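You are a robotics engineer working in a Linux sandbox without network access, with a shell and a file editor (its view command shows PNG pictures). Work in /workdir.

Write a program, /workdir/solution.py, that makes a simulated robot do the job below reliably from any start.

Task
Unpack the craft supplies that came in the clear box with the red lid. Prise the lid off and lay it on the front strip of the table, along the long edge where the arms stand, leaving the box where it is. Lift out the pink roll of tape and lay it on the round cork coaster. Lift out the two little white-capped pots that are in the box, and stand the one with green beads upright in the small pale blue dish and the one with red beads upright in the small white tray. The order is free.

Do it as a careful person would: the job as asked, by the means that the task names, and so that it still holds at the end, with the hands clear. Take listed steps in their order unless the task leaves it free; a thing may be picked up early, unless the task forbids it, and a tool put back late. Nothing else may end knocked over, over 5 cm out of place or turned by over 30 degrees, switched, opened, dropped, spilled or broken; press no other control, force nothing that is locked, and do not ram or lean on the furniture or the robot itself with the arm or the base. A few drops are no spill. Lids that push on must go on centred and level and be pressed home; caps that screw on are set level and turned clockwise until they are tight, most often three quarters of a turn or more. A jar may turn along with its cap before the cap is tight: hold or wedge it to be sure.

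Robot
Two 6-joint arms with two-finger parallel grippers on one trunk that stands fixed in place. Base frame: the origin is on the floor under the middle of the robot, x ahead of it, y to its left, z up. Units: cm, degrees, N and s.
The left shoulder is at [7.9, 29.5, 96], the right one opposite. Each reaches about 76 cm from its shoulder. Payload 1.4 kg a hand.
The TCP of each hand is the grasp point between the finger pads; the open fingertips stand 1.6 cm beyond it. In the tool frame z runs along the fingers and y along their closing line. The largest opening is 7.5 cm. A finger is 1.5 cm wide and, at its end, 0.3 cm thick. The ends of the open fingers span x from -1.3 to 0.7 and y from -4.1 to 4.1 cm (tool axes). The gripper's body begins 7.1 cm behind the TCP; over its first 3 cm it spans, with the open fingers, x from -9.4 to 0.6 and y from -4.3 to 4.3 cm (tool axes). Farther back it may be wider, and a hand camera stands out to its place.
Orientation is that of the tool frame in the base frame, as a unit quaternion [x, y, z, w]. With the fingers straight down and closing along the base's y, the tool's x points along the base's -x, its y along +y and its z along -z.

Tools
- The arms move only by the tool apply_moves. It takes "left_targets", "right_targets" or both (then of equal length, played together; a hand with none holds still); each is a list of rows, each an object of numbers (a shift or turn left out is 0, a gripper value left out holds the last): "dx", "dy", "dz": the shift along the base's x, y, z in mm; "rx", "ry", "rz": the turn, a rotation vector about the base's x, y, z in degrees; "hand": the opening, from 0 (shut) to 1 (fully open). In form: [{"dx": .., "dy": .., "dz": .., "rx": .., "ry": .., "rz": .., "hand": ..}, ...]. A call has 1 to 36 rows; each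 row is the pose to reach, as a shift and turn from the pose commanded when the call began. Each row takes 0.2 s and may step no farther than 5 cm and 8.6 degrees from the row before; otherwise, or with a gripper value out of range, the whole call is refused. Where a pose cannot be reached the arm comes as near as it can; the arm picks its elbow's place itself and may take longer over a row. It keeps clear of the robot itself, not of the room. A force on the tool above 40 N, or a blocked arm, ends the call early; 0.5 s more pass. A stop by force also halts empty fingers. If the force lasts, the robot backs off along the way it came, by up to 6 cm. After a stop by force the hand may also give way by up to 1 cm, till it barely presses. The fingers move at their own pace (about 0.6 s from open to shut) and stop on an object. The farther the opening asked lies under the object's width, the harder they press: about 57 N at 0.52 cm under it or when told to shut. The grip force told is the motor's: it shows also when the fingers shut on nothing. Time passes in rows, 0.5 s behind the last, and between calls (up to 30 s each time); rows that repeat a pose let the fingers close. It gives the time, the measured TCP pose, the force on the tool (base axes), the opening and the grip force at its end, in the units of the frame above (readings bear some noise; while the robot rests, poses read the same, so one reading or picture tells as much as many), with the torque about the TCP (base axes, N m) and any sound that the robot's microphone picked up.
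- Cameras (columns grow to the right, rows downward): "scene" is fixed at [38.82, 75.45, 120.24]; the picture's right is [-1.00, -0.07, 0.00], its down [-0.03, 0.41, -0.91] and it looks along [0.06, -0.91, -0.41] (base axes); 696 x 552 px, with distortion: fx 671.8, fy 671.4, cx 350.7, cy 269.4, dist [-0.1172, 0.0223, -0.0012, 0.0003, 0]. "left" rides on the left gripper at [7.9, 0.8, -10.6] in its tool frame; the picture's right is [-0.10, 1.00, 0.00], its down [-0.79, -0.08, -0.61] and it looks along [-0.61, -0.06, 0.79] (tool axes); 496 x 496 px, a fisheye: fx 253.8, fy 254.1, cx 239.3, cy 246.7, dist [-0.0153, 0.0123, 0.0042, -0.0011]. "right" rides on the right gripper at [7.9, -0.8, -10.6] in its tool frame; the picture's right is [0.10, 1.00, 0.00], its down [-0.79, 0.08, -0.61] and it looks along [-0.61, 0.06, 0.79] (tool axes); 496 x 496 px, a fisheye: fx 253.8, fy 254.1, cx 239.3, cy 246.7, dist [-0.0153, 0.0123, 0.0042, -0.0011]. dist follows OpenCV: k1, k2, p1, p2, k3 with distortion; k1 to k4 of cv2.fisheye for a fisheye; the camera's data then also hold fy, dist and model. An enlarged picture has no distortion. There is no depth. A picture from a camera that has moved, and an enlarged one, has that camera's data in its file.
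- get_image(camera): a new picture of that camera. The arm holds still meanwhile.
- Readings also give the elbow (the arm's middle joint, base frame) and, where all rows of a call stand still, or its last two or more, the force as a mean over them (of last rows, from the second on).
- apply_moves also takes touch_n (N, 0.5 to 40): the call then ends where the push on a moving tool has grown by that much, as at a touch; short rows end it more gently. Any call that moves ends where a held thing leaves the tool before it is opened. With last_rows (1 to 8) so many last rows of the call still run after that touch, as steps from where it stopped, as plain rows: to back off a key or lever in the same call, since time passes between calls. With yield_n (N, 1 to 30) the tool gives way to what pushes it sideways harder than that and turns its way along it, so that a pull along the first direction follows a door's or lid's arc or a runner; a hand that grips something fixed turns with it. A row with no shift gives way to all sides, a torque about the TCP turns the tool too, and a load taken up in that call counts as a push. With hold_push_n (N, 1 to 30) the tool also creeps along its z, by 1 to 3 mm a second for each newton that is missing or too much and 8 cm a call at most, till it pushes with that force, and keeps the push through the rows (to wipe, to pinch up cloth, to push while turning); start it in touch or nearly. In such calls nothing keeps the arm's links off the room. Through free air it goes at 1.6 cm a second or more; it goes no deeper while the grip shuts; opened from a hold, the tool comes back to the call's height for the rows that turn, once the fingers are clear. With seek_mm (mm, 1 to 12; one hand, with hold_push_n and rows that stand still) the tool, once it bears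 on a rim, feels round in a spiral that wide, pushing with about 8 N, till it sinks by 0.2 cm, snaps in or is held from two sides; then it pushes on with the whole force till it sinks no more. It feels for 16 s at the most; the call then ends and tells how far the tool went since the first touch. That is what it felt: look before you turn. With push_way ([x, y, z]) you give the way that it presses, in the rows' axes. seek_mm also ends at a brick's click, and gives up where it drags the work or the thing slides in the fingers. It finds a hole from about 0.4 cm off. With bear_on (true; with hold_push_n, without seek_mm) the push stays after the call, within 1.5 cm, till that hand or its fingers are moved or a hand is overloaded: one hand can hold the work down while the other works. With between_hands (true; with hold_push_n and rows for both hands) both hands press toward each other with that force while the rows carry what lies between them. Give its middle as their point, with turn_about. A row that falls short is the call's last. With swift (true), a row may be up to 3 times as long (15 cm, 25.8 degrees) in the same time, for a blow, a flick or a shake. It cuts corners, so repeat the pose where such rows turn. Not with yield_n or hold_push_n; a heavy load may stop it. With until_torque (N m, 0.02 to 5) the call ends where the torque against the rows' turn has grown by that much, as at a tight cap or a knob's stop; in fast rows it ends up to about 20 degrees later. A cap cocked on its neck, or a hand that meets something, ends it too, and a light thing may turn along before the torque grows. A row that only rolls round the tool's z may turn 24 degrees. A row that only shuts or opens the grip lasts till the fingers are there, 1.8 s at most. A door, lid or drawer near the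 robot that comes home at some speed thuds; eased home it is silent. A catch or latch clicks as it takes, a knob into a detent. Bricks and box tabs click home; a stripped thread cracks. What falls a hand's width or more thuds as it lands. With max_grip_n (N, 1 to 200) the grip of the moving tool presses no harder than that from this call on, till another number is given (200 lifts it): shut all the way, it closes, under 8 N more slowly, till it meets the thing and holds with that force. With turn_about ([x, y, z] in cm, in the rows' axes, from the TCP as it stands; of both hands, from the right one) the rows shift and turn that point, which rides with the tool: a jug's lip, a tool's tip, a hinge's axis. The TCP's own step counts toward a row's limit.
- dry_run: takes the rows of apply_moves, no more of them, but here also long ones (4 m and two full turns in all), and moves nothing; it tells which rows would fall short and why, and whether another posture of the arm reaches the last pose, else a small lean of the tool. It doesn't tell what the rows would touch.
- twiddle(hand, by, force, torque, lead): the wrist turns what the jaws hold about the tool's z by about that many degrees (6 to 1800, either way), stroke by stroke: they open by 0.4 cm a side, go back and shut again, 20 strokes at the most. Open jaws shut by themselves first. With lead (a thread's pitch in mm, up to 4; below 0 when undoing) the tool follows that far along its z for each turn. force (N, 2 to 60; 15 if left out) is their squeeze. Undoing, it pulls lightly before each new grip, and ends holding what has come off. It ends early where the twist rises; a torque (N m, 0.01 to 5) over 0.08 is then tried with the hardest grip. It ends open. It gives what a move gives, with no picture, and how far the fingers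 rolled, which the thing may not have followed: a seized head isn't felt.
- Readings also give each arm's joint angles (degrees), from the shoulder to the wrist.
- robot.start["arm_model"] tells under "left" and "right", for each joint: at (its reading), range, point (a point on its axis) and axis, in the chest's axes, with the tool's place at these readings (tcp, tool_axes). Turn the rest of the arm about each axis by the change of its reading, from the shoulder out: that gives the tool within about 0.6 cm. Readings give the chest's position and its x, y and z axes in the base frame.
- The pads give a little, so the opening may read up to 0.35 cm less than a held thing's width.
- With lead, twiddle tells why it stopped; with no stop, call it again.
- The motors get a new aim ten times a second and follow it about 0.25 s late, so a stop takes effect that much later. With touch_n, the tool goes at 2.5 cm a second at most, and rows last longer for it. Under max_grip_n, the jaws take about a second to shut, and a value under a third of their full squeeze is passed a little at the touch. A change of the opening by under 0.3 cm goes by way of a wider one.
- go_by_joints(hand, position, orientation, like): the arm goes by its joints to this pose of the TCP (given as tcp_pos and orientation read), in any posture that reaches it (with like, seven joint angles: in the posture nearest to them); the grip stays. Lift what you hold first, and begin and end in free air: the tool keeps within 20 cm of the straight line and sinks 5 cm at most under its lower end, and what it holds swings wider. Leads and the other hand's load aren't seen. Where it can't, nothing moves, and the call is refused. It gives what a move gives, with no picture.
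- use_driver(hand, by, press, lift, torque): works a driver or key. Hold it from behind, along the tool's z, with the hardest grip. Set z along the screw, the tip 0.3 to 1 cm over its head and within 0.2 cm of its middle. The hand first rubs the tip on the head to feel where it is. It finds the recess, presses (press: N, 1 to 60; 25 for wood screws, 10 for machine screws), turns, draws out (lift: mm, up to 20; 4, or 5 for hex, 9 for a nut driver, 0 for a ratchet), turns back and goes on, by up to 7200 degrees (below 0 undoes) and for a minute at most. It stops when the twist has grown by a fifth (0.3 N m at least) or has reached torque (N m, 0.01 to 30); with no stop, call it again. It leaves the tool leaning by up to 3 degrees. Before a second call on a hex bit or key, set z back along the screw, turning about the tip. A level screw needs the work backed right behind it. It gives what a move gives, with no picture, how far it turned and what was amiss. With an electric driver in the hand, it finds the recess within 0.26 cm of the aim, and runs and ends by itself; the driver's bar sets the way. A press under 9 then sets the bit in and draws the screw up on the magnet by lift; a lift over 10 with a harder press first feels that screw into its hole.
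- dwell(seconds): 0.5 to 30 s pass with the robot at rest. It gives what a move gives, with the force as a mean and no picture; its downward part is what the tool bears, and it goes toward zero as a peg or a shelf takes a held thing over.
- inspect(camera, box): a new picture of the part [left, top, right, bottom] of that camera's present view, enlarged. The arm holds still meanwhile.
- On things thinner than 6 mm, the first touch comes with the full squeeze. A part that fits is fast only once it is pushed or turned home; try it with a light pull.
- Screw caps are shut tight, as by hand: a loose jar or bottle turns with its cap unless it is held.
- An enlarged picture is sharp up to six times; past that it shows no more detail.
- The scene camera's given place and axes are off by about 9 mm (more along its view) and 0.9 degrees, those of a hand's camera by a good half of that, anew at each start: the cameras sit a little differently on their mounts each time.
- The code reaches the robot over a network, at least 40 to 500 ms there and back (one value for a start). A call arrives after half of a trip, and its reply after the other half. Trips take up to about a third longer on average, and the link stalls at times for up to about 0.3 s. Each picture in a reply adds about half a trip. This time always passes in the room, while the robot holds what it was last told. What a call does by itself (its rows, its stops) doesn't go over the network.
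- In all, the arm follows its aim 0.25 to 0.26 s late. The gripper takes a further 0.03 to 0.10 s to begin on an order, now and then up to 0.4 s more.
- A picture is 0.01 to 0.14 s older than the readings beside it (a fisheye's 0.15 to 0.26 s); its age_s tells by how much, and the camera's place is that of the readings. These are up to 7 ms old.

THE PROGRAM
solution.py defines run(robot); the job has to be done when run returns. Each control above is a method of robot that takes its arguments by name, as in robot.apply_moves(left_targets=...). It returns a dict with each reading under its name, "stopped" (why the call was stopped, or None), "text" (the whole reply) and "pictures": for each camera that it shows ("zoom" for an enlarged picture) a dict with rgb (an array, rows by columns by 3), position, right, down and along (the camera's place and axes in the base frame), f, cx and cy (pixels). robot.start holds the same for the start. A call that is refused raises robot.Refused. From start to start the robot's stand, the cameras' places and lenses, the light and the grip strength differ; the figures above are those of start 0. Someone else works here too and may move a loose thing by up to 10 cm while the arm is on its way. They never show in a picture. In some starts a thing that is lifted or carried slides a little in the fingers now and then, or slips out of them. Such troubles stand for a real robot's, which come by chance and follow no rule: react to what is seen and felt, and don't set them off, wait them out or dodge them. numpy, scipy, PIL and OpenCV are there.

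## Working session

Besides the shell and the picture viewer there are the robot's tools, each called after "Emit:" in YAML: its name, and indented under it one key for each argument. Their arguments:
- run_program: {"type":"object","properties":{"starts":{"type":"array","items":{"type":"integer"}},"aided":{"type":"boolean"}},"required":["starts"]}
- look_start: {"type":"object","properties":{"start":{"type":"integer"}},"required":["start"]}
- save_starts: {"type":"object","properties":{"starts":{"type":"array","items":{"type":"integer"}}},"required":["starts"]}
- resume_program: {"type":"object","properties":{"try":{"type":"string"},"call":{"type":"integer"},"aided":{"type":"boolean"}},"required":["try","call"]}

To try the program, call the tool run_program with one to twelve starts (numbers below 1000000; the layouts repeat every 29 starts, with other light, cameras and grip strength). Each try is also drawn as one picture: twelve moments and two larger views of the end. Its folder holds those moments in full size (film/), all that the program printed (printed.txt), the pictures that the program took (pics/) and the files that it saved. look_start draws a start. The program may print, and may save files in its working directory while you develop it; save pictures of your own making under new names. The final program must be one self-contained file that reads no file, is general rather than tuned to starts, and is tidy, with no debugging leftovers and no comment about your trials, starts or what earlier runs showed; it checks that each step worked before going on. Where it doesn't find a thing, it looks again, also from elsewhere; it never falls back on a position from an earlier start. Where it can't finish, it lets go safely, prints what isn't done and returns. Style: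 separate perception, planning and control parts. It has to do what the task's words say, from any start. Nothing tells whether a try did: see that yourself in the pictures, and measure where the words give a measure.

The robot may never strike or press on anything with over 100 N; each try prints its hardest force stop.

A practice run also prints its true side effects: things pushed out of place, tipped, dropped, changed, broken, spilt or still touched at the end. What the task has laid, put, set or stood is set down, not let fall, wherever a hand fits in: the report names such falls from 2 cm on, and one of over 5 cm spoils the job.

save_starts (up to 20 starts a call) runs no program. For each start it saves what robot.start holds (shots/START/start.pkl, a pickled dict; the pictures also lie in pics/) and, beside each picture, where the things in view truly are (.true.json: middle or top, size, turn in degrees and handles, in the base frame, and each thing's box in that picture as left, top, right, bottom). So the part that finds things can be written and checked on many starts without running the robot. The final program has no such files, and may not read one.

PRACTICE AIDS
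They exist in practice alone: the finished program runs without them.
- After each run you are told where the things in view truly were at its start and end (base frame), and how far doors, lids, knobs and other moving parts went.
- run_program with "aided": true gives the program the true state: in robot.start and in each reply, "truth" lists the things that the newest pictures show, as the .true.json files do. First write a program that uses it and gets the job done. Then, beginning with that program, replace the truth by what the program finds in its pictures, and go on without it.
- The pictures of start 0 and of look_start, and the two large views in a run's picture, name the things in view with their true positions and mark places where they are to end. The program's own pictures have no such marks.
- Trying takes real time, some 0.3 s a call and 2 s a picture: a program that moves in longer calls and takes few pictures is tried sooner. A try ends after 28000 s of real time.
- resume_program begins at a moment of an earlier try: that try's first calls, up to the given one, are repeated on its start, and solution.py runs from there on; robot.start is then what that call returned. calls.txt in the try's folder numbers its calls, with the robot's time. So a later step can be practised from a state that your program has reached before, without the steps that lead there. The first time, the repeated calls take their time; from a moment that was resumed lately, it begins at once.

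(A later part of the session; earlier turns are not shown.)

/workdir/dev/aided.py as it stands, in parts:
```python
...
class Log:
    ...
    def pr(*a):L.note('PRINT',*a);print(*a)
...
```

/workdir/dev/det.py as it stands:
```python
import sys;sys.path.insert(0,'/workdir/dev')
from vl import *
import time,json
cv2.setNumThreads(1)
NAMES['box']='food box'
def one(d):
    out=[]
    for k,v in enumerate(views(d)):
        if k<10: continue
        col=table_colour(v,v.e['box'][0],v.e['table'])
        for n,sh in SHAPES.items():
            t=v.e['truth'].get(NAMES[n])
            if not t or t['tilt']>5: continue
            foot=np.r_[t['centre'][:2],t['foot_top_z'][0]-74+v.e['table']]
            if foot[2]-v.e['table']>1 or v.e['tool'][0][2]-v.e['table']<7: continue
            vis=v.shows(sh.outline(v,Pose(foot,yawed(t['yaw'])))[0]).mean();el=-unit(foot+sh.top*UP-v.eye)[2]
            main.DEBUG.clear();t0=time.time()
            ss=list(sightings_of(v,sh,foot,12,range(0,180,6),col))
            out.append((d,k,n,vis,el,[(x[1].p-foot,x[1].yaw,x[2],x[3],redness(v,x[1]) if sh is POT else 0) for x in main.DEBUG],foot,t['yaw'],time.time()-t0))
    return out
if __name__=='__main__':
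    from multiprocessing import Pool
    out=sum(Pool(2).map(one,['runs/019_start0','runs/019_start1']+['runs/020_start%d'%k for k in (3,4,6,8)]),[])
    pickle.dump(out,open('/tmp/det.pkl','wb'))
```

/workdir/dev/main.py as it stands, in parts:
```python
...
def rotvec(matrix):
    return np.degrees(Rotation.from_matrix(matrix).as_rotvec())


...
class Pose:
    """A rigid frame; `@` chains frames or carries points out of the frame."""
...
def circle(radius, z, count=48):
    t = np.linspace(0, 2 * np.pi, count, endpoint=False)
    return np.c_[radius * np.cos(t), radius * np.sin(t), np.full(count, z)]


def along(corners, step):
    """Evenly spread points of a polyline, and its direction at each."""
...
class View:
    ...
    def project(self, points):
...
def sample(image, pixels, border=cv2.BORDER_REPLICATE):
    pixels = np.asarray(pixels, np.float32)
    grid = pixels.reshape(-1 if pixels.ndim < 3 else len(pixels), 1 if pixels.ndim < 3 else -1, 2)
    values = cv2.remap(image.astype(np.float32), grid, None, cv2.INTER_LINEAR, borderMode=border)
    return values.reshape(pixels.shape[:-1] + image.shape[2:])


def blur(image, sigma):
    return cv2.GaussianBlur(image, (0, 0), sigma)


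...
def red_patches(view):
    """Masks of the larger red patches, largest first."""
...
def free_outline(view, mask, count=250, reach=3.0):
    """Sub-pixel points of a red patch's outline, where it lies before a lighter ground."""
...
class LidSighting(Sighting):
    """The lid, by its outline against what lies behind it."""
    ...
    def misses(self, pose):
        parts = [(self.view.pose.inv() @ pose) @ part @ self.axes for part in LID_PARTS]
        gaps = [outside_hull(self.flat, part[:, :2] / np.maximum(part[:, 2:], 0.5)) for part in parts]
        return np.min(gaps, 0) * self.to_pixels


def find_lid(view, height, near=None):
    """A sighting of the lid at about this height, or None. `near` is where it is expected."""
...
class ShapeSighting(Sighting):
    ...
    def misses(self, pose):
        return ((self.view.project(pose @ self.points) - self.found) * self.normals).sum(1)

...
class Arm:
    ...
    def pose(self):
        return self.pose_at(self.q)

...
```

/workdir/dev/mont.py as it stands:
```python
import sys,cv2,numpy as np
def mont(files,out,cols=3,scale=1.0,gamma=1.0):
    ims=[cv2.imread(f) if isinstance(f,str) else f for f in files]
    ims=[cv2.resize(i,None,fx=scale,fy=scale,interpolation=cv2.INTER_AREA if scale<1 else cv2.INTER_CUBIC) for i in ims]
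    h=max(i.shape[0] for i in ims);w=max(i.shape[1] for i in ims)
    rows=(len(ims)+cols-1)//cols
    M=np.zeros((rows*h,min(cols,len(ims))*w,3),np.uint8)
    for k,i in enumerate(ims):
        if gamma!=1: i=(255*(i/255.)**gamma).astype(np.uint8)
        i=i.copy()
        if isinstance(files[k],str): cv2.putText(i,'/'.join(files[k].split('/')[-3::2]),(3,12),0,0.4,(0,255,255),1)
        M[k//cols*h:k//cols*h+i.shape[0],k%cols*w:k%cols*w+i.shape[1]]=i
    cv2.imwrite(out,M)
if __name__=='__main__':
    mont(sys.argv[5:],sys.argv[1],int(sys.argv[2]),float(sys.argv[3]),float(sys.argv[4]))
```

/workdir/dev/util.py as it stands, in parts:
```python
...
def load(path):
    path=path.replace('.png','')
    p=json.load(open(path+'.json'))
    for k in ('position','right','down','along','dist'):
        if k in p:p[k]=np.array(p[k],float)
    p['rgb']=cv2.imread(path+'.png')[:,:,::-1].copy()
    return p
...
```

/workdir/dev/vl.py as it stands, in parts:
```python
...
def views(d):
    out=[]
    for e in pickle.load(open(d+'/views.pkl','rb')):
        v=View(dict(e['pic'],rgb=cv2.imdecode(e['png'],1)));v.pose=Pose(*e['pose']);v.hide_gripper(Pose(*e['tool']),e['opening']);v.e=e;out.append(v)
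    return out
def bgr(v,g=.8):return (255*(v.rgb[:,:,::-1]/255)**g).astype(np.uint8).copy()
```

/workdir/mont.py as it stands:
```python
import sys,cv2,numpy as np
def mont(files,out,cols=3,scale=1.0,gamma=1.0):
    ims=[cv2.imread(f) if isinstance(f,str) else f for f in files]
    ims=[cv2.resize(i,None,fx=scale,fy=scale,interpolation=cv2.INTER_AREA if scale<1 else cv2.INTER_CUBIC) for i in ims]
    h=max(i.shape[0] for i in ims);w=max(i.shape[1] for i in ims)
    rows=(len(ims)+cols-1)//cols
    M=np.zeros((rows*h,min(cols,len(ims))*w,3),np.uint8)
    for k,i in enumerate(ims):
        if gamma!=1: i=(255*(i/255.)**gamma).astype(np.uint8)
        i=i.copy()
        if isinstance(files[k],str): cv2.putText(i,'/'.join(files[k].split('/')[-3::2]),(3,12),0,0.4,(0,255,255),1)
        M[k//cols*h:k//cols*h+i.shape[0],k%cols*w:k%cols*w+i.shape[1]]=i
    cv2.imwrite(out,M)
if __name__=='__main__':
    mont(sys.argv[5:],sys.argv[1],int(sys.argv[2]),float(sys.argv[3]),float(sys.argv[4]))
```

```bash
cd /workdir && cut -c1-190 runs/045_start130/notes.txt | head -90; cat dev/vl.py dev/show.py
```

```text
  0s v-1 mount [-0.71 -0.32  0.4 ] 0.13
  0s v-1 mount [ 0.46  0.14 -0.91] 0.13
  0s v-1 start [45.73  2.83 78.87] table 72.92 ['li2', 'li1']
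  6s v0 look l li5 fix [-0.7 0.5 -0.4 0.2 -1.2 -0.1] err [0.0 0.6] +-0.0 z-0.8
  6s v1 look r li2 fix [0.1 0.3 -0.6 -0.9 -0.3 -0.3] err [0.0 0.5] +-0.0 z-0.4
 11s v2 look l li6 fix [0.1 0.4 -0.1 0.1 0.1 0.2] err [0.0 0.4] +-0.0 z-0.4
 11s v3 look r li1 fix [0.2 -0.1 -0.1 0.1 0.2 0.0] err [0.0 0.5] +-0.0 z-0.4
 16s v4 look l li1 fix [-0.0 0.0 -0.1 -0.0 -0.0 -0.1] err [0.0 0.5] +-0.0 z-0.4
 16s v5 look r li2 fix [0.1 -0.1 -0.0 0.0 0.2 0.0] err [0.0 0.5] +-0.0 z-0.4
 24s v5 under [ 0.03  4.45 -0.69 -0.03 -4.39 -0.89]
 26s v5 press 10.00 None [-0.37  4.01 -0.66 -0.41 -3.72 -0.9 ] ['pop']
 28s v5 press 18 None [-0.17  4.05 -0.63 -0.21 -3.93 -0.78] ['pop']
 30s v5 press 26 None [-0.15  3.97 -0.56 -0.13 -3.86 -0.73] ['pop']
 32s v5 press 34 None [-0.11  3.94 -0.53 -0.11 -3.85 -0.7 ] ['pop']
 34s v5 press 41 None [-0.11  3.93 -0.56 -0.09 -3.8  -0.73] ['pop']
 51s v6 look l li2 fix [-0.1 -0.1 0.1 -0.2 -0.6 0.2] err [0.0 0.7] +-0.0 z-0.4
 57s v7 look l li2 fix [-0.1 -0.1 -0.3 -0.2 -0.1 0.1] err [0.0 0.7] +-0.0 z-0.3
 63s v8 look l li6 fix [-0.1 0.0 -0.1 -0.6 -0.5 -0.0] err [0.1 0.7] +-0.0 z-0.3
 69s v8 lid down [ 0.1  -0.06  0.23]
 71s v8 lid grip 1.07 ['pop']
 87s v8    TRUE lid [37.0, 21.1, 75.5] -90 3
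 87s v8 set [0.03 0.06 0.49]
 96s v9 look l li1 fix [-0.0 -0.0 0.0 -0.1 0.0 -0.0] err [0.2 0.5] +-0.0 z-0.3
 96s v9 lid laid [ 7.23 19.09  1.42]
105s v10 look l coinf/2 diinf/1 tainf/3 trinf/0 grinf/2 reinf/2 fix [0.0 -0.0 -0.5 0.5 0.1 -0.1] err [0.1 0.7] +-4.6 z-0.3
105s v10 plan red left -0.15 40.00
115s v11 look l ta2 re1 fix [0.0 0.1 -0.2 0.6 0.0 -0.1] err [-2.2 0.7] +-2.3 z-0.2
121s v12 look l ta1 fix [-0.0 -0.0 -0.0 0.0 0.2 -0.0] err [0.1 0.8] +-0.0 z-0.3
126s v12 down [-0.04  0.08  0.01] room 0.67
128s v12 grip 3.06
135s v13 beads red 0.01
135s v13 plan dish left -26.60 40.00
142s v14 look l tr1 di5 re1 fix [-0.2 -0.0 -0.0 -0.2 -0.2 -0.2] err [0.3 0.7] +-0.0 z-0.2
149s v15 look l re4 fix [0.0 0.0 -0.0 0.4 0.2 -0.0] err [0.2 0.7] +-0.0 z-0.3
154s v16 look l di1 co2 tr2 fix [0.0 0.1 -0.1 -0.1 -0.1 0.0] err [0.3 0.7] +-0.1 z-0.2
154s v16 plan dish left -26.50 40.00
159s v17 look l tr1 di2 fix [-0.1 -0.0 0.0 -0.1 -0.1 -0.1] err [0.4 0.7] +-0.0 z-0.2
164s v18 look l re5 fix [0.0 -0.0 -0.0 0.4 0.2 0.0] err [0.3 0.7] +-0.0 z-0.3
169s v19 look l tr1 co3 di2 fix [0.0 0.1 -0.1 -0.1 -0.2 -0.0] err [0.3 0.7] +-0.1 z-0.2
169s v19 plan dish left -26.47 40.00
174s v20 look l di1 tr5 re2 fix [-0.1 -0.1 0.0 -0.1 -0.0 -0.1] err [0.3 0.7] +-0.1 z-0.2
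181s v21 look l re4 fix [0.0 0.0 -0.0 0.4 0.2 -0.1] err [0.3 0.7] +-0.0 z-0.3
186s v22 look l tr1 co2 di2 fix [0.0 0.0 -0.1 -0.1 -0.3 0.1] err [0.3 0.7] +-0.1 z-0.2
186s v22 plan dish left -26.46 40.00
191s v23 look l di2 tr2 re1 fix [-0.1 -0.1 -0.0 -0.0 -0.1 -0.1] err [0.4 0.7] +-0.1 z-0.2
198s v24 look l re5 fix [0.1 0.1 -0.0 0.3 0.2 -0.1] err [0.3 0.7] +-0.0 z-0.3
203s v25 look l tr1 di2 co2 fix [0.0 0.0 -0.1 -0.0 -0.1 0.1] err [0.3 0.7] +-0.1 z-0.2
209s v26 look l ta1 fix [0.0 0.0 -0.1 0.1 -0.1 0.0] err [0.1 0.7] +-0.0 z-0.2
220s v26 set [ 0.01 -0.13  0.01]
230s v28 cling -0.08 [0.06 0.01 1.65]
234s v28 PRINT A step failed: could not settle over the dish
239s v29 look l tr0 co1 di2 ta3 re2 gr3 fix [-0.1 -0.3 -0.1 0.0 -0.4 0.0] err [0.3 0.6] +-0.1 z-0.2
239s v29 plan green left -0.21 40.00
247s v30 look l ta2 gr2 fix [0.1 0.1 -0.1 0.5 0.0 0.0] err [0.2 0.6] +-0.0 z-0.2
254s v31 look l ta1 fix [0.1 0.0 -0.0 0.1 0.0 -0.0] err [0.1 0.6] +-0.0 z-0.2
259s v31 down [-0.01 -0.01  0.  ] room 0.69
262s v31 grip 3.06
270s v32 beads green 0.01
270s v32 plan dish left -26.53 40.00
276s v33 look l tr1 di3 re1 fix [-0.2 -0.1 -0.0 -0.1 -0.2 -0.0] err [0.3 0.7] +-0.1 z-0.2
284s v34 look l re4 fix [-0.0 0.0 0.0 0.3 0.2 -0.1] err [0.3 0.6] +-0.0 z-0.2
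290s v35 look l di1 tr1 co2 fix [0.1 0.1 -0.1 -0.1 -0.1 0.0] err [0.3 0.7] +-0.1 z-0.2
290s v35 plan dish left -26.50 40.00
294s v36 look l di2 tr7 re2 fix [-0.1 -0.0 0.0 -0.3 -0.1 -0.3] err [0.3 0.7] +-0.1 z-0.2
301s v37 look l re4 fix [0.0 -0.0 0.0 0.4 0.2 0.0] err [0.2 0.7] +-0.0 z-0.2
306s v38 look l tr1 di1 co2 fix [0.0 0.1 -0.1 -0.0 -0.1 0.1] err [0.3 0.7] +-0.1 z-0.2
306s v38 plan dish left -26.51 40.00
310s v39 look l di1 tr2 re3 fix [-0.0 -0.1 0.0 -0.2 -0.2 -0.2] err [0.3 0.7] +-0.1 z-0.2
317s v40 look l re5 fix [0.1 0.1 0.0 0.3 0.1 -0.1] err [0.2 0.6] +-0.0 z-0.2
322s v41 look l tr1 di1 co2 fix [-0.0 0.0 -0.1 -0.0 -0.1 0.2] err [0.3 0.7] +-0.1 z-0.2
322s v41 plan dish left -26.50 40.00
327s v42 look l tr2 di2 re4 fix [-0.1 -0.1 0.0 0.1 -0.1 0.0] err [0.3 0.7] +-0.1 z-0.2
334s v43 look l re4 fix [0.0 0.1 -0.0 0.3 0.2 -0.1] err [0.2 0.6] +-0.0 z-0.2
339s v44 look l tr1 di2 co2 fix [0.0 0.0 -0.1 -0.2 -0.3 0.1] err [0.3 0.7] +-0.1 z-0.2
346s v45 look l ta0 fix [0.0 -0.0 -0.1 0.0 0.0 -0.0] err [0.0 0.6] +-0.0 z-0.2
360s v45 set [ 0.22 -0.02 -0.03]
362s v45    TRUE green [46.6, 1.8, 76.7] -90 1
370s v47 cling -0.15 [ 0.09 -0.07  1.73]
374s v47 PRINT A step failed: could not settle over the dish
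379s v48 look l tr0 co0 ta2 di3 re2 gr3 fix [-0.1 -0.3 -0.0 -0.0 -0.5 0.1] err [0.2 0.6] +-0.1 z-0.2
379s v48 plan tape right 44.75 20.00
392s v49 look r ta1 co2 re1 gr2 fix [0.2 0.1 -0.2 -0.4 -0.4 0.5] err [0.2 0.6] +-0.1 z-0.2
397s v50 look r ta1 fix [0.0 0.0 -0.0 0.0 0.0 0.0] err [0.1 0.5] +-0.0 z-0.2
402s v50    TRUE box [44.6, 2.4, 77.0] 0 0
402s v50    TRUE tape [40.2, 2.3, 75.2] -90 0
402s v50    TRUE green [45.4, 2.3, 76.6] -90 0
402s v50    TRUE red [49.5, 2.6, 76.7] -90 0
402s v50 down [0.33 0.28 1.28] room 0.36
402s v50 PRINT A step failed: the fingers met something on their way down to the tape
417s v51 implausible box 22.61 [45.11  2.73 72.9 ]
import sys;sys.path[:0]=['/workdir/dev','/workdir']
from aided import *
from mont import mont
def views(d):
    out=[]
    for e in pickle.load(open(d+'/views.pkl','rb')):
        v=View(dict(e['pic'],rgb=cv2.imdecode(e['png'],1)));v.pose=Pose(*e['pose']);v.hide_gripper(Pose(*e['tool']),e['opening']);v.e=e;out.append(v)
    return out
def bgr(v,g=.8):return (255*(v.rgb[:,:,::-1]/255)**g).astype(np.uint8).copy()
from det import *
# usage: show.py cols scale run:view ...
ims=[];C={}
for a in sys.argv[3:]:
    d,ks=a.split(':');d='runs/'+d;vs=C.setdefault(d,views(d))
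    for k in map(int,ks.split(',')):
        im=bgr(vs[k]);cv2.putText(im,d[5:]+' v%d'%k,(5,20),0,.6,(0,255,255),2);ims.append(im)
mont(ims,'/tmp/m.png',int(sys.argv[1]),float(sys.argv[2]))
```

```bash
cd /workdir && cat mont.py | head -20; cat > /tmp/a.py <<'E'
import sys;sys.path[:0]=['/workdir/dev']
from vl import *
ims=[cv2.imread('runs/045_start129/pics/000_%s.png'%s) for s in('left','right')]+[cv2.imread('runs/045_start133/pics/000_left.png')]
vs=views('runs/045_start133')
for k in (0,4,5):
    v=vs[k];im=bgr(v);ims.append(im)
mont(ims,'/tmp/m.png',3,1.0)
E
python /tmp/a.py
```

```text
import sys,cv2,numpy as np
def mont(files,out,cols=3,scale=1.0,gamma=1.0):
    ims=[cv2.imread(f) if isinstance(f,str) else f for f in files]
    ims=[cv2.resize(i,None,fx=scale,fy=scale,interpolation=cv2.INTER_AREA if scale<1 else cv2.INTER_CUBIC) for i in ims]
    h=max(i.shape[0] for i in ims);w=max(i.shape[1] for i in ims)
    rows=(len(ims)+cols-1)//cols
    M=np.zeros((rows*h,min(cols,len(ims))*w,3),np.uint8)
    for k,i in enumerate(ims):
        if gamma!=1: i=(255*(i/255.)**gamma).astype(np.uint8)
        i=i.copy()
        if isinstance(files[k],str): cv2.putText(i,'/'.join(files[k].split('/')[-3::2]),(3,12),0,0.4,(0,255,255),1)
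        M[k//cols*h:k//cols*h+i.shape[0],k%cols*w:k%cols*w+i.shape[1]]=i
    cv2.imwrite(out,M)
if __name__=='__main__':
    mont(sys.argv[5:],sys.argv[1],int(sys.argv[2]),float(sys.argv[3]),float(sys.argv[4]))
```

View /tmp/m.png

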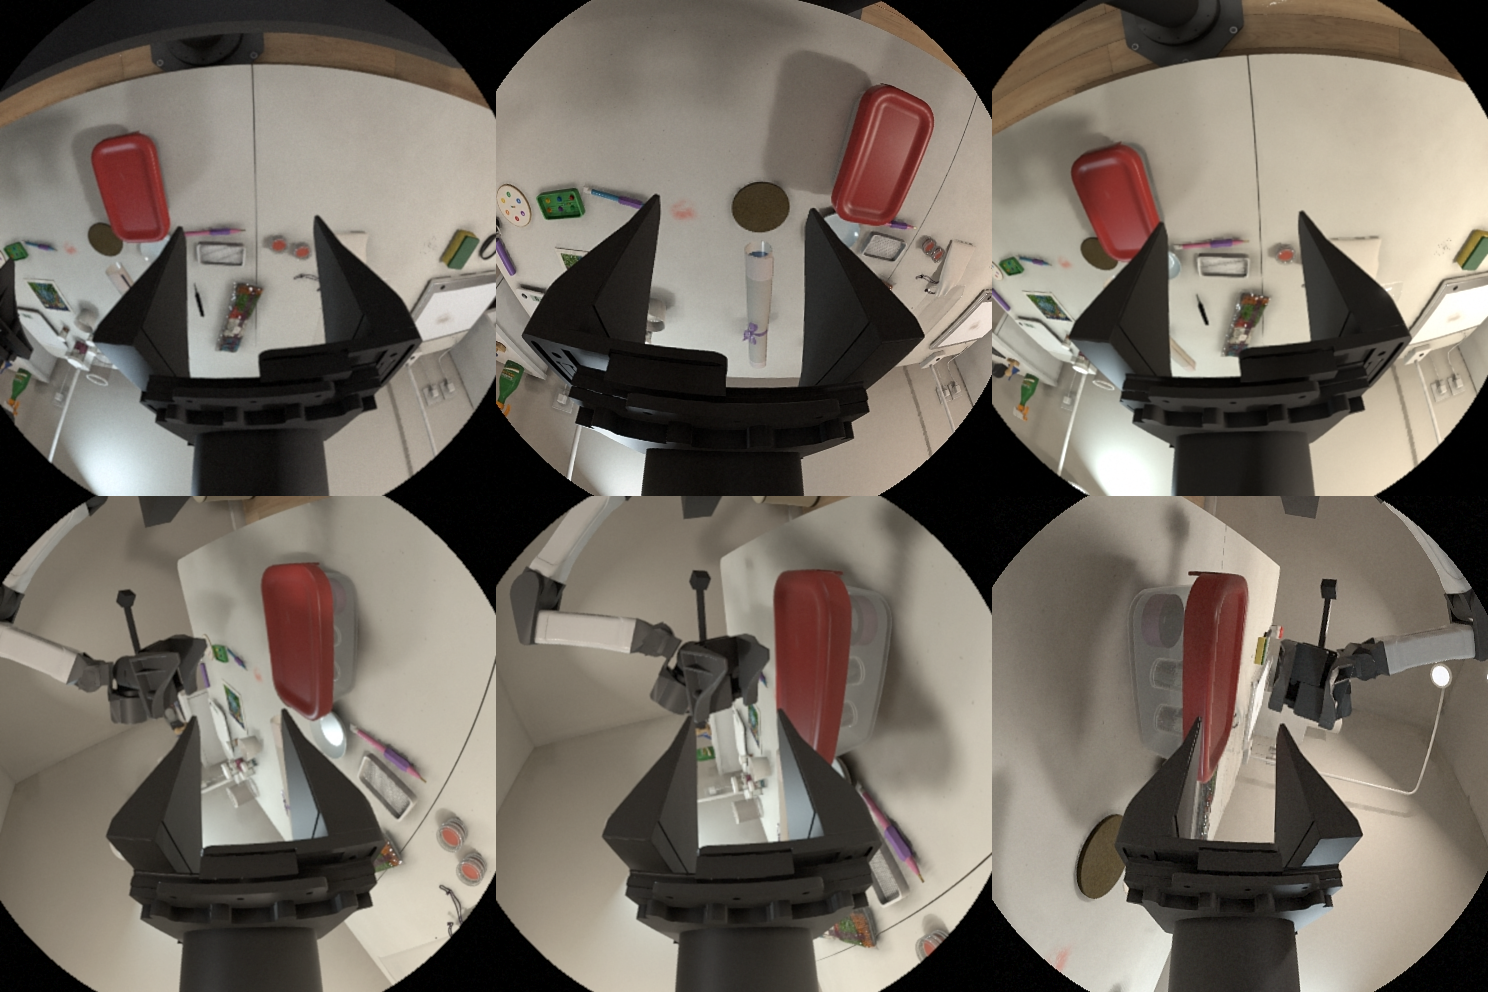

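```bash
cd /workdir && cat runs/045_start129/pics/000_right.json; echo; cat runs/045_start133/pics/000_left.json; echo; cat > /tmp/a.py <<'E'
import sys;sys.path[:0]=['/workdir/dev']
from vl import *
def draw(v,s=2):
    im=cv2.resize(bgr(v,.6),None,fx=s,fy=s,interpolation=cv2.INTER_CUBIC);e=v.e
    def pts(P,c):
        for p in v.project(P): cv2.circle(im,tuple(((p+.5)*s-.5).round().astype(int)),1,c,-1)
    for side in(1,-1): pts(Pose(*e['tool'])@along((FINGER_OUTLINE+[0,e['opening']/2,0])*[1,side,1],.25)[0],(0,255,255))
    l=find_lid(v,e['things']['lid'][0][2],Pose(*e['things']['lid']))
    if l:
        for part in LID_PARTS: pts(l.pose@part,(0,255,0))
        print('lid',l.pose.p,rotvec(l.pose.R),'belief',e['things']['lid'][0],'tool',e['tool'][0],'read',e['read'][0],rotvec(e['tool'][1]@e['read'][1].T))
    return im
vs=views('runs/045_start133')
ims=[draw(vs[k])[80:760,150:850] for k in range(6)]
mont([ims[0],ims[4],ims[1],ims[5]],'/tmp/m.png',2,1.0)
E
python /tmp/a.py; head -12 runs/045_start133/moves.txt
```

```text
{"position": [28.76, -21.01, 106.31], "right": [-0.0983, 0.9951, 0.0063], "down": [0.787, 0.0738, 0.6125], "along": [0.6091, 0.0652, -0.7905], "f": 253.8, "cx": 239.3, "cy": 246.7, "fy": 254.1, "dist": [-0.0153, 0.0123, 0.0042, -0.0011], "model": "fisheye", "age_s": 0.25}
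{"position": [26.95, 19.03, 106.5], "right": [0.0984, 0.9951, -0.0032], "down": [0.7943, -0.0766, 0.6026], "along": [0.5994, -0.0619, -0.798], "f": 253.8, "cx": 239.3, "cy": 246.7, "fy": 254.1, "dist": [-0.0153, 0.0123, 0.0042, -0.0011], "model": "fisheye", "age_s": 0.185}
lid [40.69  1.41 77.14] [2.81 4.38 0.28] belief [41.02  2.78 79.92] tool [40.92 13.14 90.6 ] read [40.93 13.68 91.87] [ 2.5  -0.19 -0.39]
  4s MOVE l goal [41.0 13.1 90.7] off [-0.08  0.02 -0.1 ] [ 0.  0. -0.] cmd-read [-0.1 0.1 -0.4] q [ 2. 33. 98. 45. 26.  5.] 
  4s MOVE r goal [41.0 -7.6 90.7] off [-0.03 -0.06 -0.08] [-0.  0.  0.] cmd-read [-0.1 -0.1 -0.4] q [ 11.  32. 104.  23.  30.  23.] 
  9s MOVE l goal [41.7 11.0 86.7] off [ 0.32 -0.01  0.2 ] [-0. -1.  0.] cmd-read [0.0 -0.2 -0.2] q [ 5. 41. 98. 31. 19. 15.] 
  9s MOVE r goal [41.5 -6.3 86.7] off [-0.01  0.08  0.  ] [0. 0. 0.] cmd-read [-0.4 0.1 -0.4] q [ 12.  40. 109.   3.  23.  31.] 
 13s MOVE l goal [41.6 9.8 84.9] off [-0.26 -0.05 -0.11] [0. 1. 0.] cmd-read [-0.3 -0.1 -0.3] q [  7.  44. 106.  10.  14.  27.] 
 13s MOVE r goal [41.5 -5.2 84.9] off [-0.01 -0.   -0.02] [-0. -0. -0.] cmd-read [-0.5 0.1 -0.4] q [ 13.  46. 113. -20.  18.  43.] 
 20s MOVE l goal [41.5 9.0 82.3] off [ 0.03  0.01 -0.07] [-0.  0. -0.] cmd-read [0.4 -0.0 0.4] q [  8.  49. 109. -12.  12.  40.] 
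 20s MOVE r goal [41.5 -4.6 82.3] off [-0.09  0.   -0.07] [-0.  0. -0.] cmd-read [-0.1 0.1 0.3] q [ 13.  55. 114. -43.  16.  55.] 
 22s MOVE l goal [41.5 7.9 82.3] off [-0.1  -0.02  0.05] [-0.  0. -0.] cmd-read [-0.1 -0.1 -0.3] q [  9.  49. 110. -18.  13.  45.] 
 22s MOVE r goal [41.5 -3.5 82.3] off [0.01 0.09 0.09] [ 0. -0.  0.] cmd-read [0.1 0.1 -0.4] q [ 15.  55. 113. -46.  17.  58.] 
 24s MOVE l goal [41.5 7.7 83.4] off [-0.1  -0.07  0.08] [-0.  0.  0.] cmd-read [-0.0 -0.0 0.1] q [ 10.  47. 111. -19.  13.  47.] 
 24s MOVE r goal [41.5 -3.3 83.4] off [-0.17  0.03 -0.34] [-0.  1.  0.] cmd-read [0.1 0.1 0.6] q [ 15.  54. 114. -44.  17.  58.] 
```

```bash
cd /workdir && cat > /tmp/b.py <<'E'
import sys,json,glob;sys.path[:0]=['/workdir/dev']
from vl import *
def circ(rgb):
    g=blur(rgb.astype(np.float32).mean(2),1.0);pts=[]
    for a in np.r_[35:56:2,125:146:2,215:236:2,305:326:2]:
        r=np.arange(240,335,.5);d=np.array([np.cos(np.radians(a)),np.sin(np.radians(a))])
        P=np.array([247.5,247.5])+r[:,None]*d;pr=sample(g,P);dp=pr[:-4]-pr[4:]
        ok=np.array([pr[i+10:].max()<14 if i+10<len(pr) else False for i in range(len(dp))])
        dp=dp*ok;k=dp.argmax()
        if dp[k]>8:pts.append(P[k+2])
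    pts=np.array(pts)
    f=least_squares(lambda x:np.linalg.norm(pts-x[:2],axis=1)-x[2],[240,246,280],loss='soft_l1');return f.x,len(pts),np.median(abs(f.fun))
for d in ['runs/045_start129','runs/045_start130','runs/045_start133']+sorted(glob.glob('runs/043*'))[:8]:
    for s in('left','right'):
        j=json.load(open(d+'/pics/000_%s.json'%s));x,n,e=circ(cv2.imread(d+'/pics/000_%s.png'%s))
        print(d[-3:],s,j['f'],j['cx'],x.round(1),n,'%.2f'%e)
E
python /tmp/b.py
```

```text
129 left 253.8 239.3 [239.4 246.9 286.3] 44 0.15
129 right 253.8 239.3 [239.3 246.7 286.2] 44 0.16
130 left 253.8 239.3 [239.3 246.8 286.3] 44 0.18
130 right 253.8 239.3 [239.2 246.7 286.1] 42 0.18
133 left 253.8 239.3 [239.4 246.9 286.4] 44 0.17
133 right 253.8 239.3 [239.2 246.8 286.1] 44 0.16
116 left 253.8 239.3 [239.3 246.8 286.3] 44 0.15
116 right 253.8 239.3 [239.3 246.9 286.4] 44 0.18
117 left 253.8 239.3 [239.4 246.8 286.2] 44 0.13
117 right 253.8 239.3 [239.3 246.9 286.4] 44 0.12
118 left 253.8 239.3 [239.4 246.9 286.3] 44 0.13
118 right 253.8 239.3 [239.3 246.8 286.3] 44 0.17
119 left 253.8 239.3 [239.5 246.9 286.2] 41 0.13
119 right 253.8 239.3 [239.2 246.7 286.3] 44 0.18
120 left 253.8 239.3 [239.4 246.8 286.2] 44 0.11
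120 right 253.8 239.3 [239.4 246.9 286.4] 44 0.13
121 left 253.8 239.3 [239.4 246.8 286.2] 44 0.14
121 right 253.8 239.3 [239.3 246.8 286.3] 44 0.15
122 left 253.8 239.3 [239.5 246.8 286.6] 44 0.15
122 right 253.8 239.3 [239.3 246.9 286.4] 44 0.17
123 left 253.8 239.3 [239.5 246.8 286.2] 44 0.20
123 right 253.8 239.3 [239.3 246.8 286.2] 44 0.14
```

View /tmp/m.png

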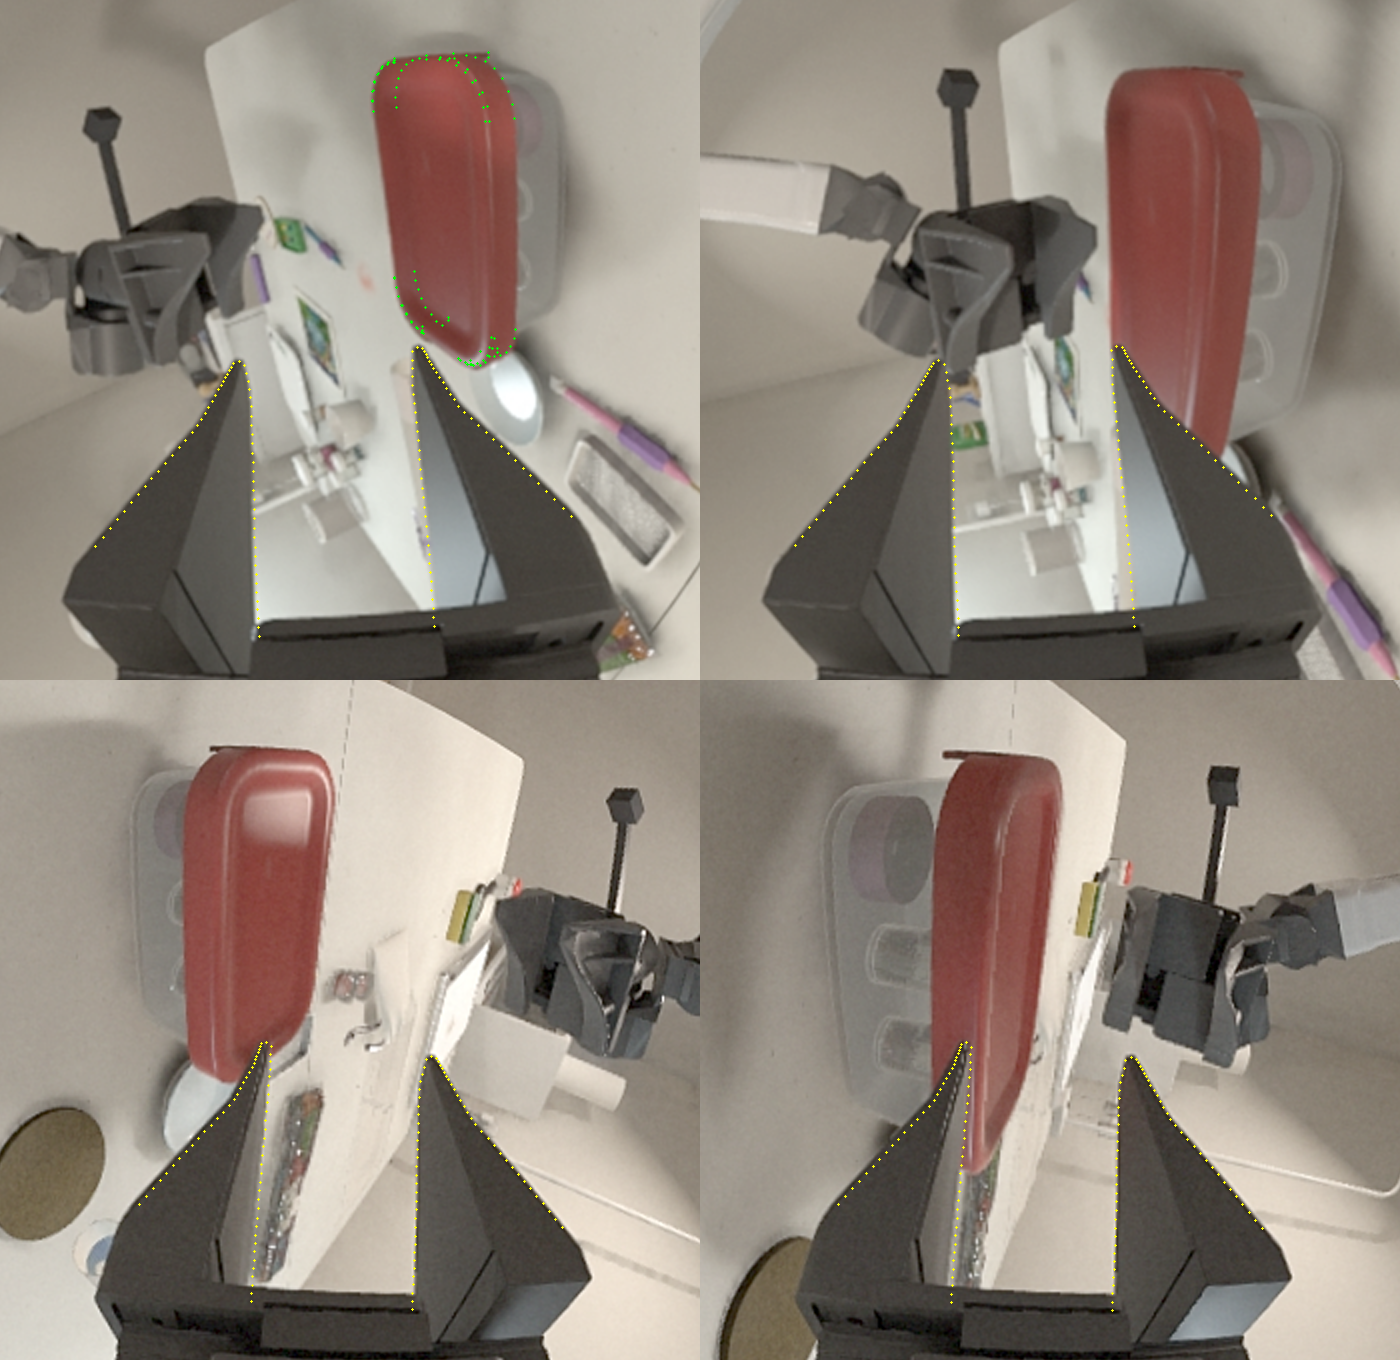

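```bash
cd /workdir && cat > /tmp/a.py <<'E'
import sys;sys.path[:0]=['/workdir/dev']
from vl import *
vs=views('runs/045_start133')
for k in range(6):
    v=vs[k];e=v.e;near=Pose(*e['things']['lid'])
    m=red_patches(v)[0];px=free_outline(v,m)
    lid=LidSighting(v,near,px)
    for sc in(5,.7):lid.fit(near,np.array([3,3,1.5,3,3,10]),sc)
    print(k,e['cam'],len(px),'near',near.p,'fit',lid.pose.p,rotvec(lid.pose.R),np.mean(np.abs(lid.misses(lid.pose))<1),'tool',e['tool'][0],'after',e['after'][0],'read',e['read'][0],rotvec(e['after'][1]@e['read'][1].T),'eye',v.eye)
E
python /tmp/a.py
```

```text
0 left 368 near [41.02  2.78 79.92] fit [40.69  1.41 77.14] [2.81 4.38 0.28] 0.9232876712328767 tool [40.92 13.14 90.6 ] after [40.72 13.97 89.81] read [40.93 13.68 91.87] [ 2.73 -5.28 -1.13] eye [33.37 22.4  94.87]
1 right 342 near [41.68  2.36 76.06] fit [41.    2.33 81.08] [ 0.59  0.93 -0.34] 0.9883040935672515 tool [41.17 -7.98 91.09] after [41.58 -7.9  90.87] read [41.14 -7.93 90.19] [-0.61 -0.27 -0.29] eye [ 32.55 -18.04  94.97]
2 left 413 near [41.63  2.33 80.79] fit [41.59  1.84 76.75] [ 3.23 -0.38 -0.21] 0.9600997506234414 tool [42.02 10.97 86.92] after [42.11 11.46 86.73] read [42.29 10.84 88.94] [ 1.29 -4.62 -0.28] eye [34.47 20.71 89.8 ]
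3 right 193 near [41.56  2.21 76.39] fit [41.36  2.47 81.04] [ 0.28 -0.32 -0.25] 0.9740932642487047 tool [41.46 -6.38 86.94] after [41.67 -6.48 86.91] read [40.98 -6.33 86.07] [-0.53 -0.25 -0.33] eye [ 32.93 -16.9   89.49]
4 left 390 near [41.57  2.26 81.04] fit [41.92  1.88 76.8 ] [ 1.95 -0.29  0.83] 0.9743589743589743 tool [41.33  9.68 84.75] after [41.08 10.   84.69] read [41.47  9.15 86.92] [ 0.17 -4.39 -0.25] eye [33.82 19.71 86.68]
5 right 208 near [41.54  2.18 76.62] fit [38.05 -6.15 79.58] [ -2.68  -0.6  -10.5 ] 0.08173076923076923 tool [41.49 -5.31 85.05] after [41.54 -5.38 85.05] read [40.72 -5.13 84.05] [-0.63 -0.15 -0.34] eye [ 32.95 -16.08  86.37]
```

```bash
cd /workdir && cut -c1-150 runs/045_start130/notes.txt | sed -n 90,125p; python dev/show.py 3 0.9 045_start130:14,15,12,50,52,53
```

```text
417s v51 implausible box 22.61 [45.11  2.73 72.9 ]
417s v51 implausible box 22.91 [45.09  2.74 72.91]
417s v51 look l tr2 co2 di1 ta88/1 gr59/3 re70/2 fix [0.1 0.1 -0.1 0.0 -0.1 0.4] err [0.2 0.6] +-0.1 z-0.2
417s v51 plan red left 14.89 30.00
427s v52 look l ta2 re1 gr2 fix [0.1 -0.0 -0.0 0.4 -0.2 0.0] err [0.1 0.6] +-0.0 z-0.2
433s v53 look l ta0 gr1 fix [0.0 -0.0 -0.0 0.1 -0.0 0.0] err [0.1 0.6] +-0.0 z-0.2
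438s v53 down [ 0.12 -0.08  0.21] room 0.59
441s v53 grip 3.01
449s v54 beads red 0.30
449s v54 plan tray left -15.69 30.00
457s v55 look l tr18/1 di8 fix [-0.9 0.2 -0.2 -0.7 0.6 -0.9] err [0.3 0.5] +-0.1 z-0.2
467s v56 look l tr9 fix [0.2 0.3 0.2 0.0 0.0 0.1] err [0.3 0.6] +-0.0 z-0.2
473s v56 over red tray | true [ 0.  -0.1] 75.30 1
475s v56    TRUE red [62.3, 13.4, 76.5] -118 1
475s v56 set [ 0.03 -0.04  0.01] | true [ 0.3 -0.1] 74.20 1
485s v58 cling 0.05 [ 0.28 -0.11  2.02] | true [ 0.3 -0.1] 74.30 0
490s v59 look l tr4 di3 re2 fix [-0.5 0.1 -0.1 0.0 0.2 0.2] err [0.2 0.7] +-0.1 z-0.2
490s v59 plan green right 75.00 40.00
510s v60 look r ta1 fix [-0.1 0.0 -0.1 -0.0 0.1 -0.0] err [-0.1 0.6] +-0.0 z-0.2
522s v61 look l tr4 ta4 co2 di2 gr4 fix [0.4 -0.2 -0.1 0.0 -1.0 0.2] err [0.0 0.7] +-0.2 z-0.2
522s v61 plan green right 74.94 40.00
539s v62 look r ta0 fix [-0.0 0.0 0.0 0.0 -0.0 -0.0] err [-0.0 0.7] +-0.0 z-0.2
551s v63 look l di0 ta1 co1 tr2 gr3 fix [0.0 -0.0 -0.0 0.1 0.0 0.0] err [0.0 0.6] +-0.2 z-0.2
551s v63 plan green right 74.94 40.00
569s v64 look r ta0 fix [-0.0 0.0 0.0 0.0 -0.0 -0.0] err [-0.0 0.7] +-0.0 z-0.2
581s v65 look l co0 di1 ta1 tr2 gr3 fix [0.0 -0.0 -0.0 -0.0 -0.1 0.0] err [0.0 0.7] +-0.2 z-0.2
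581s v65 plan green right 74.94 40.00
597s v66 look r ta0 fix [0.0 0.0 -0.0 -0.0 -0.0 -0.0] err [-0.0 0.7] +-0.0 z-0.2
609s v67 look l co0 ta0 tr1 di2 gr4 fix [0.0 -0.0 0.0 0.0 0.0 0.0] err [0.0 0.6] +-0.2 z-0.2
609s v67 PRINT A step failed: could not settle over the green
615s v68 look l tr1 di1 co2 ta2 re2 gr12 fix [-0.1 -0.2 0.1 -0.0 -0.1 -0.3] err [0.1 0.7] +-0.2 z-0.2
615s v68 plan tape right 89.93 20.00
630s v69 look r ta1 di4 gr2 fix [0.1 0.0 0.0 -0.5 -0.2 -0.0] err [0.0 0.6] +-0.1 z-0.3
634s v70 look r ta2 gr1 fix [-0.1 0.1 0.0 -0.1 -0.0 0.0] err [0.0 0.7] +-0.0 z-0.3
640s v70 MOVE r goal [38.4 2.3 76.0] off [-0.12  0.17  5.19] [ 1.  0. -0.] cmd-read [-0.1 -0.4 -5.8] q [ 43.  40.  89.  35.  72. -45.] 
640s v70 down [-0.12  0.17  5.19] room 1.28
```

View /tmp/m.png

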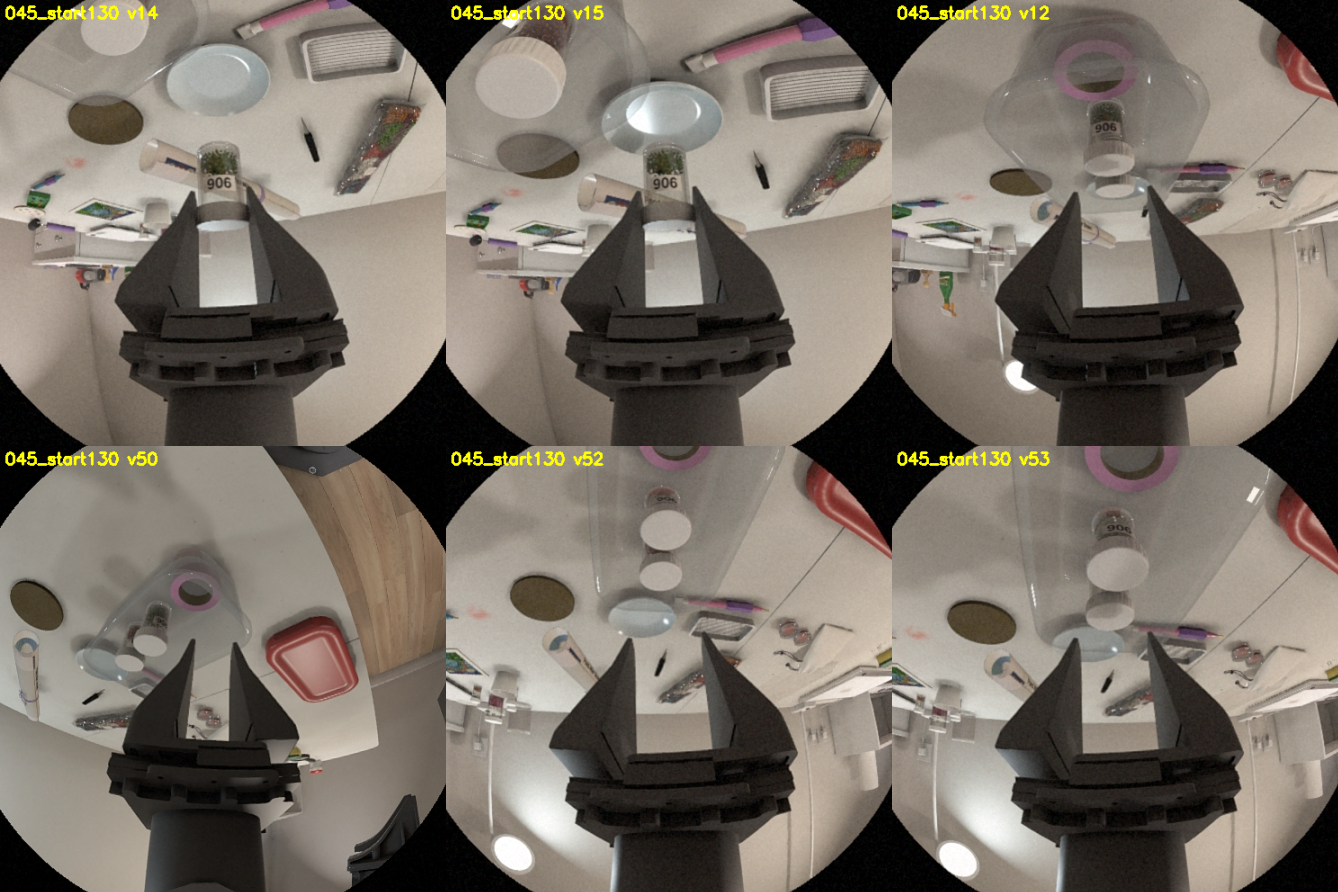

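```bash
cd /workdir && grep -h " over " runs/04[0-3]_start*/notes.txt | awk '{print $4, $(NF-1), $NF}' | sort | awk '{a[$1]=a[$1]" "$2"/"$3} END{for(k in a)print k,a[k]}'; grep -h "mount" runs/0*/notes.txt | sed 's/.*mount//' | sort -u | tr -d '[]' | awk '{for(i=1;i<=3;i++){s[i]+=$i*$i; if($i*$i>m[i])m[i]=$i*$i}; n++; if($4>0.2)print "bad",$0} END{for(i=1;i<=3;i++)print sqrt(s[i]/n), sqrt(m[i]); print n}'
```

```text
tape  75.40/1 75.40/2 75.50/2 75.50/2 75.50/4 75.60/1 75.60/4 75.70/1 75.70/2 75.70/2 75.80/1 75.80/1 75.80/1 75.80/1 75.80/2 75.80/2 75.90/1 76.20/2 76.20/2
red  74.60/1 74.80/0 75.00/1 75.20/0 75.20/1 75.20/1 75.30/1 75.30/1 75.40/0 75.40/0 75.40/0 75.40/1 75.40/1 75.40/1 75.40/1 75.50/0 75.50/0 75.50/1 75.70/2
green  74.60/1 74.90/1 75.00/1 75.00/1 75.30/0 75.40/0 75.40/1 75.50/0 75.50/0 75.50/1 75.60/0 75.60/0 75.60/1 75.60/1 75.70/0 75.70/0 75.70/0 75.70/1 75.80/1
bad  -0.46 -0.59  0.8  0.22
bad  -0.89 -0.53 -0.57 0.83
0.420807 0.94
0.336865 0.84
0.512594 1.9
92
```

Emit:
save_starts:
  starts: [500,501,502,503,504,505,506,507,508,509,510,511,512,513,514,515,516,517,518,519]

```text
shots/500: start.pkl, pics/000_scene.true.json, pics/000_right.true.json, pics/000_left.true.json
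shots/501: start.pkl, pics/000_scene.true.json, pics/000_right.true.json, pics/000_left.true.json
shots/502: start.pkl, pics/000_scene.true.json, pics/000_right.true.json, pics/000_left.true.json
shots/503: start.pkl, pics/000_scene.true.json, pics/000_right.true.json, pics/000_left.true.json
shots/504: start.pkl, pics/000_scene.true.json, pics/000_right.true.json, pics/000_left.true.json
shots/505: start.pkl, pics/000_scene.true.json, pics/000_right.true.json, pics/000_left.true.json
shots/506: start.pkl, pics/000_scene.true.json, pics/000_right.true.json, pics/000_left.true.json
shots/507: start.pkl, pics/000_scene.true.json, pics/000_right.true.json, pics/000_left.true.json
shots/508: start.pkl, pics/000_scene.true.json, pics/000_right.true.json, pics/000_left.true.json
shots/509: start.pkl, pics/000_scene.true.json, pics/000_right.true.json, pics/000_left.true.json
shots/510: start.pkl, pics/000_scene.true.json, pics/000_right.true.json, pics/000_left.true.json
shots/511: start.pkl, pics/000_scene.true.json, pics/000_right.true.json, pics/000_left.true.json
shots/512: start.pkl, pics/000_scene.true.json, pics/000_right.true.json, pics/000_left.true.json
shots/513: start.pkl, pics/000_scene.true.json, pics/000_right.true.json, pics/000_left.true.json
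shots/514: start.pkl, pics/000_scene.true.json, pics/000_right.true.json, pics/000_left.true.json
shots/515: start.pkl, pics/000_scene.true.json, pics/000_right.true.json, pics/000_left.true.json
shots/516: start.pkl, pics/000_scene.true.json, pics/000_right.true.json, pics/000_left.true.json
shots/517: start.pkl, pics/000_scene.true.json, pics/000_right.true.json, pics/000_left.true.json
shots/518: start.pkl, pics/000_scene.true.json, pics/000_right.true.json, pics/000_left.true.json
shots/519: start.pkl, pics/000_scene.true.json, pics/000_right.true.json, pics/000_left.true.json
```

```bash
cd /workdir && grep " over " runs/04[0-3]_start*/notes.txt | awk '$4!="tape" && $(NF-1)<75.1' | cut -c1-120; grep " over " runs/04[0-3]_start*/notes.txt | awk '$4=="tape" && ($(NF-1)>76.0 || $(NF-1)<75.45)'| cut -c1-120
```

```text
runs/040_start105/notes.txt:229s v27 over green dish | true [-0.1  0.1] 74.90 1
runs/040_start111/notes.txt:299s v30 over red tray | true [-0.6  0. ] 74.60 1
runs/040_start113/notes.txt:172s v21 over green dish | true [-0.1  0. ] 74.60 1
runs/040_start114/notes.txt:257s v31 over red tray | true [-0.2  0.1] 74.80 0
runs/043_start117/notes.txt:280s v32 over red tray | true [ 0.  -0.1] 75.00 1
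runs/043_start123/notes.txt:140s v16 over green dish | true [-0.1  0.1] 75.00 1
runs/043_start127/notes.txt:142s v15 over green dish | true [0.  0.2] 75.00 1
runs/040_start111/notes.txt:230s v22 over tape coaster | true [-0.3  0.2] 76.20 2
runs/040_start113/notes.txt:245s v28 over tape coaster | true [-0.3 -0.1] 75.40 1
runs/043_start116/notes.txt:316s v39 over tape coaster | true [ 0.  -0.3] 76.20 2
runs/043_start126/notes.txt:193s v22 over tape coaster | true [-0.2 -0.1] 75.40 2
```

Emit:
save_starts:
  starts: [520,521,522,523,524,525,526,527,528,529,530,531,532,533,534,535,536,537,538,539]

```text
shots/520: start.pkl, pics/000_scene.true.json, pics/000_right.true.json, pics/000_left.true.json
shots/521: start.pkl, pics/000_scene.true.json, pics/000_right.true.json, pics/000_left.true.json
shots/522: start.pkl, pics/000_scene.true.json, pics/000_right.true.json, pics/000_left.true.json
shots/523: start.pkl, pics/000_scene.true.json, pics/000_right.true.json, pics/000_left.true.json
shots/524: start.pkl, pics/000_scene.true.json, pics/000_right.true.json, pics/000_left.true.json
shots/525: start.pkl, pics/000_scene.true.json, pics/000_right.true.json, pics/000_left.true.json
shots/526: start.pkl, pics/000_scene.true.json, pics/000_right.true.json, pics/000_left.true.json
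shots/527: start.pkl, pics/000_scene.true.json, pics/000_right.true.json, pics/000_left.true.json
shots/528: start.pkl, pics/000_scene.true.json, pics/000_right.true.json, pics/000_left.true.json
shots/529: start.pkl, pics/000_scene.true.json, pics/000_right.true.json, pics/000_left.true.json
shots/530: start.pkl, pics/000_scene.true.json, pics/000_right.true.json, pics/000_left.true.json
shots/531: start.pkl, pics/000_scene.true.json, pics/000_right.true.json, pics/000_left.true.json
shots/532: start.pkl, pics/000_scene.true.json, pics/000_right.true.json, pics/000_left.true.json
shots/533: start.pkl, pics/000_scene.true.json, pics/000_right.true.json, pics/000_left.true.json
shots/534: start.pkl, pics/000_scene.true.json, pics/000_right.true.json, pics/000_left.true.json
shots/535: start.pkl, pics/000_scene.true.json, pics/000_right.true.json, pics/000_left.true.json
shots/536: start.pkl, pics/000_scene.true.json, pics/000_right.true.json, pics/000_left.true.json
shots/537: start.pkl, pics/000_scene.true.json, pics/000_right.true.json, pics/000_left.true.json
shots/538: start.pkl, pics/000_scene.true.json, pics/000_right.true.json, pics/000_left.true.json
shots/539: start.pkl, pics/000_scene.true.json, pics/000_right.true.json, pics/000_left.true.json
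```

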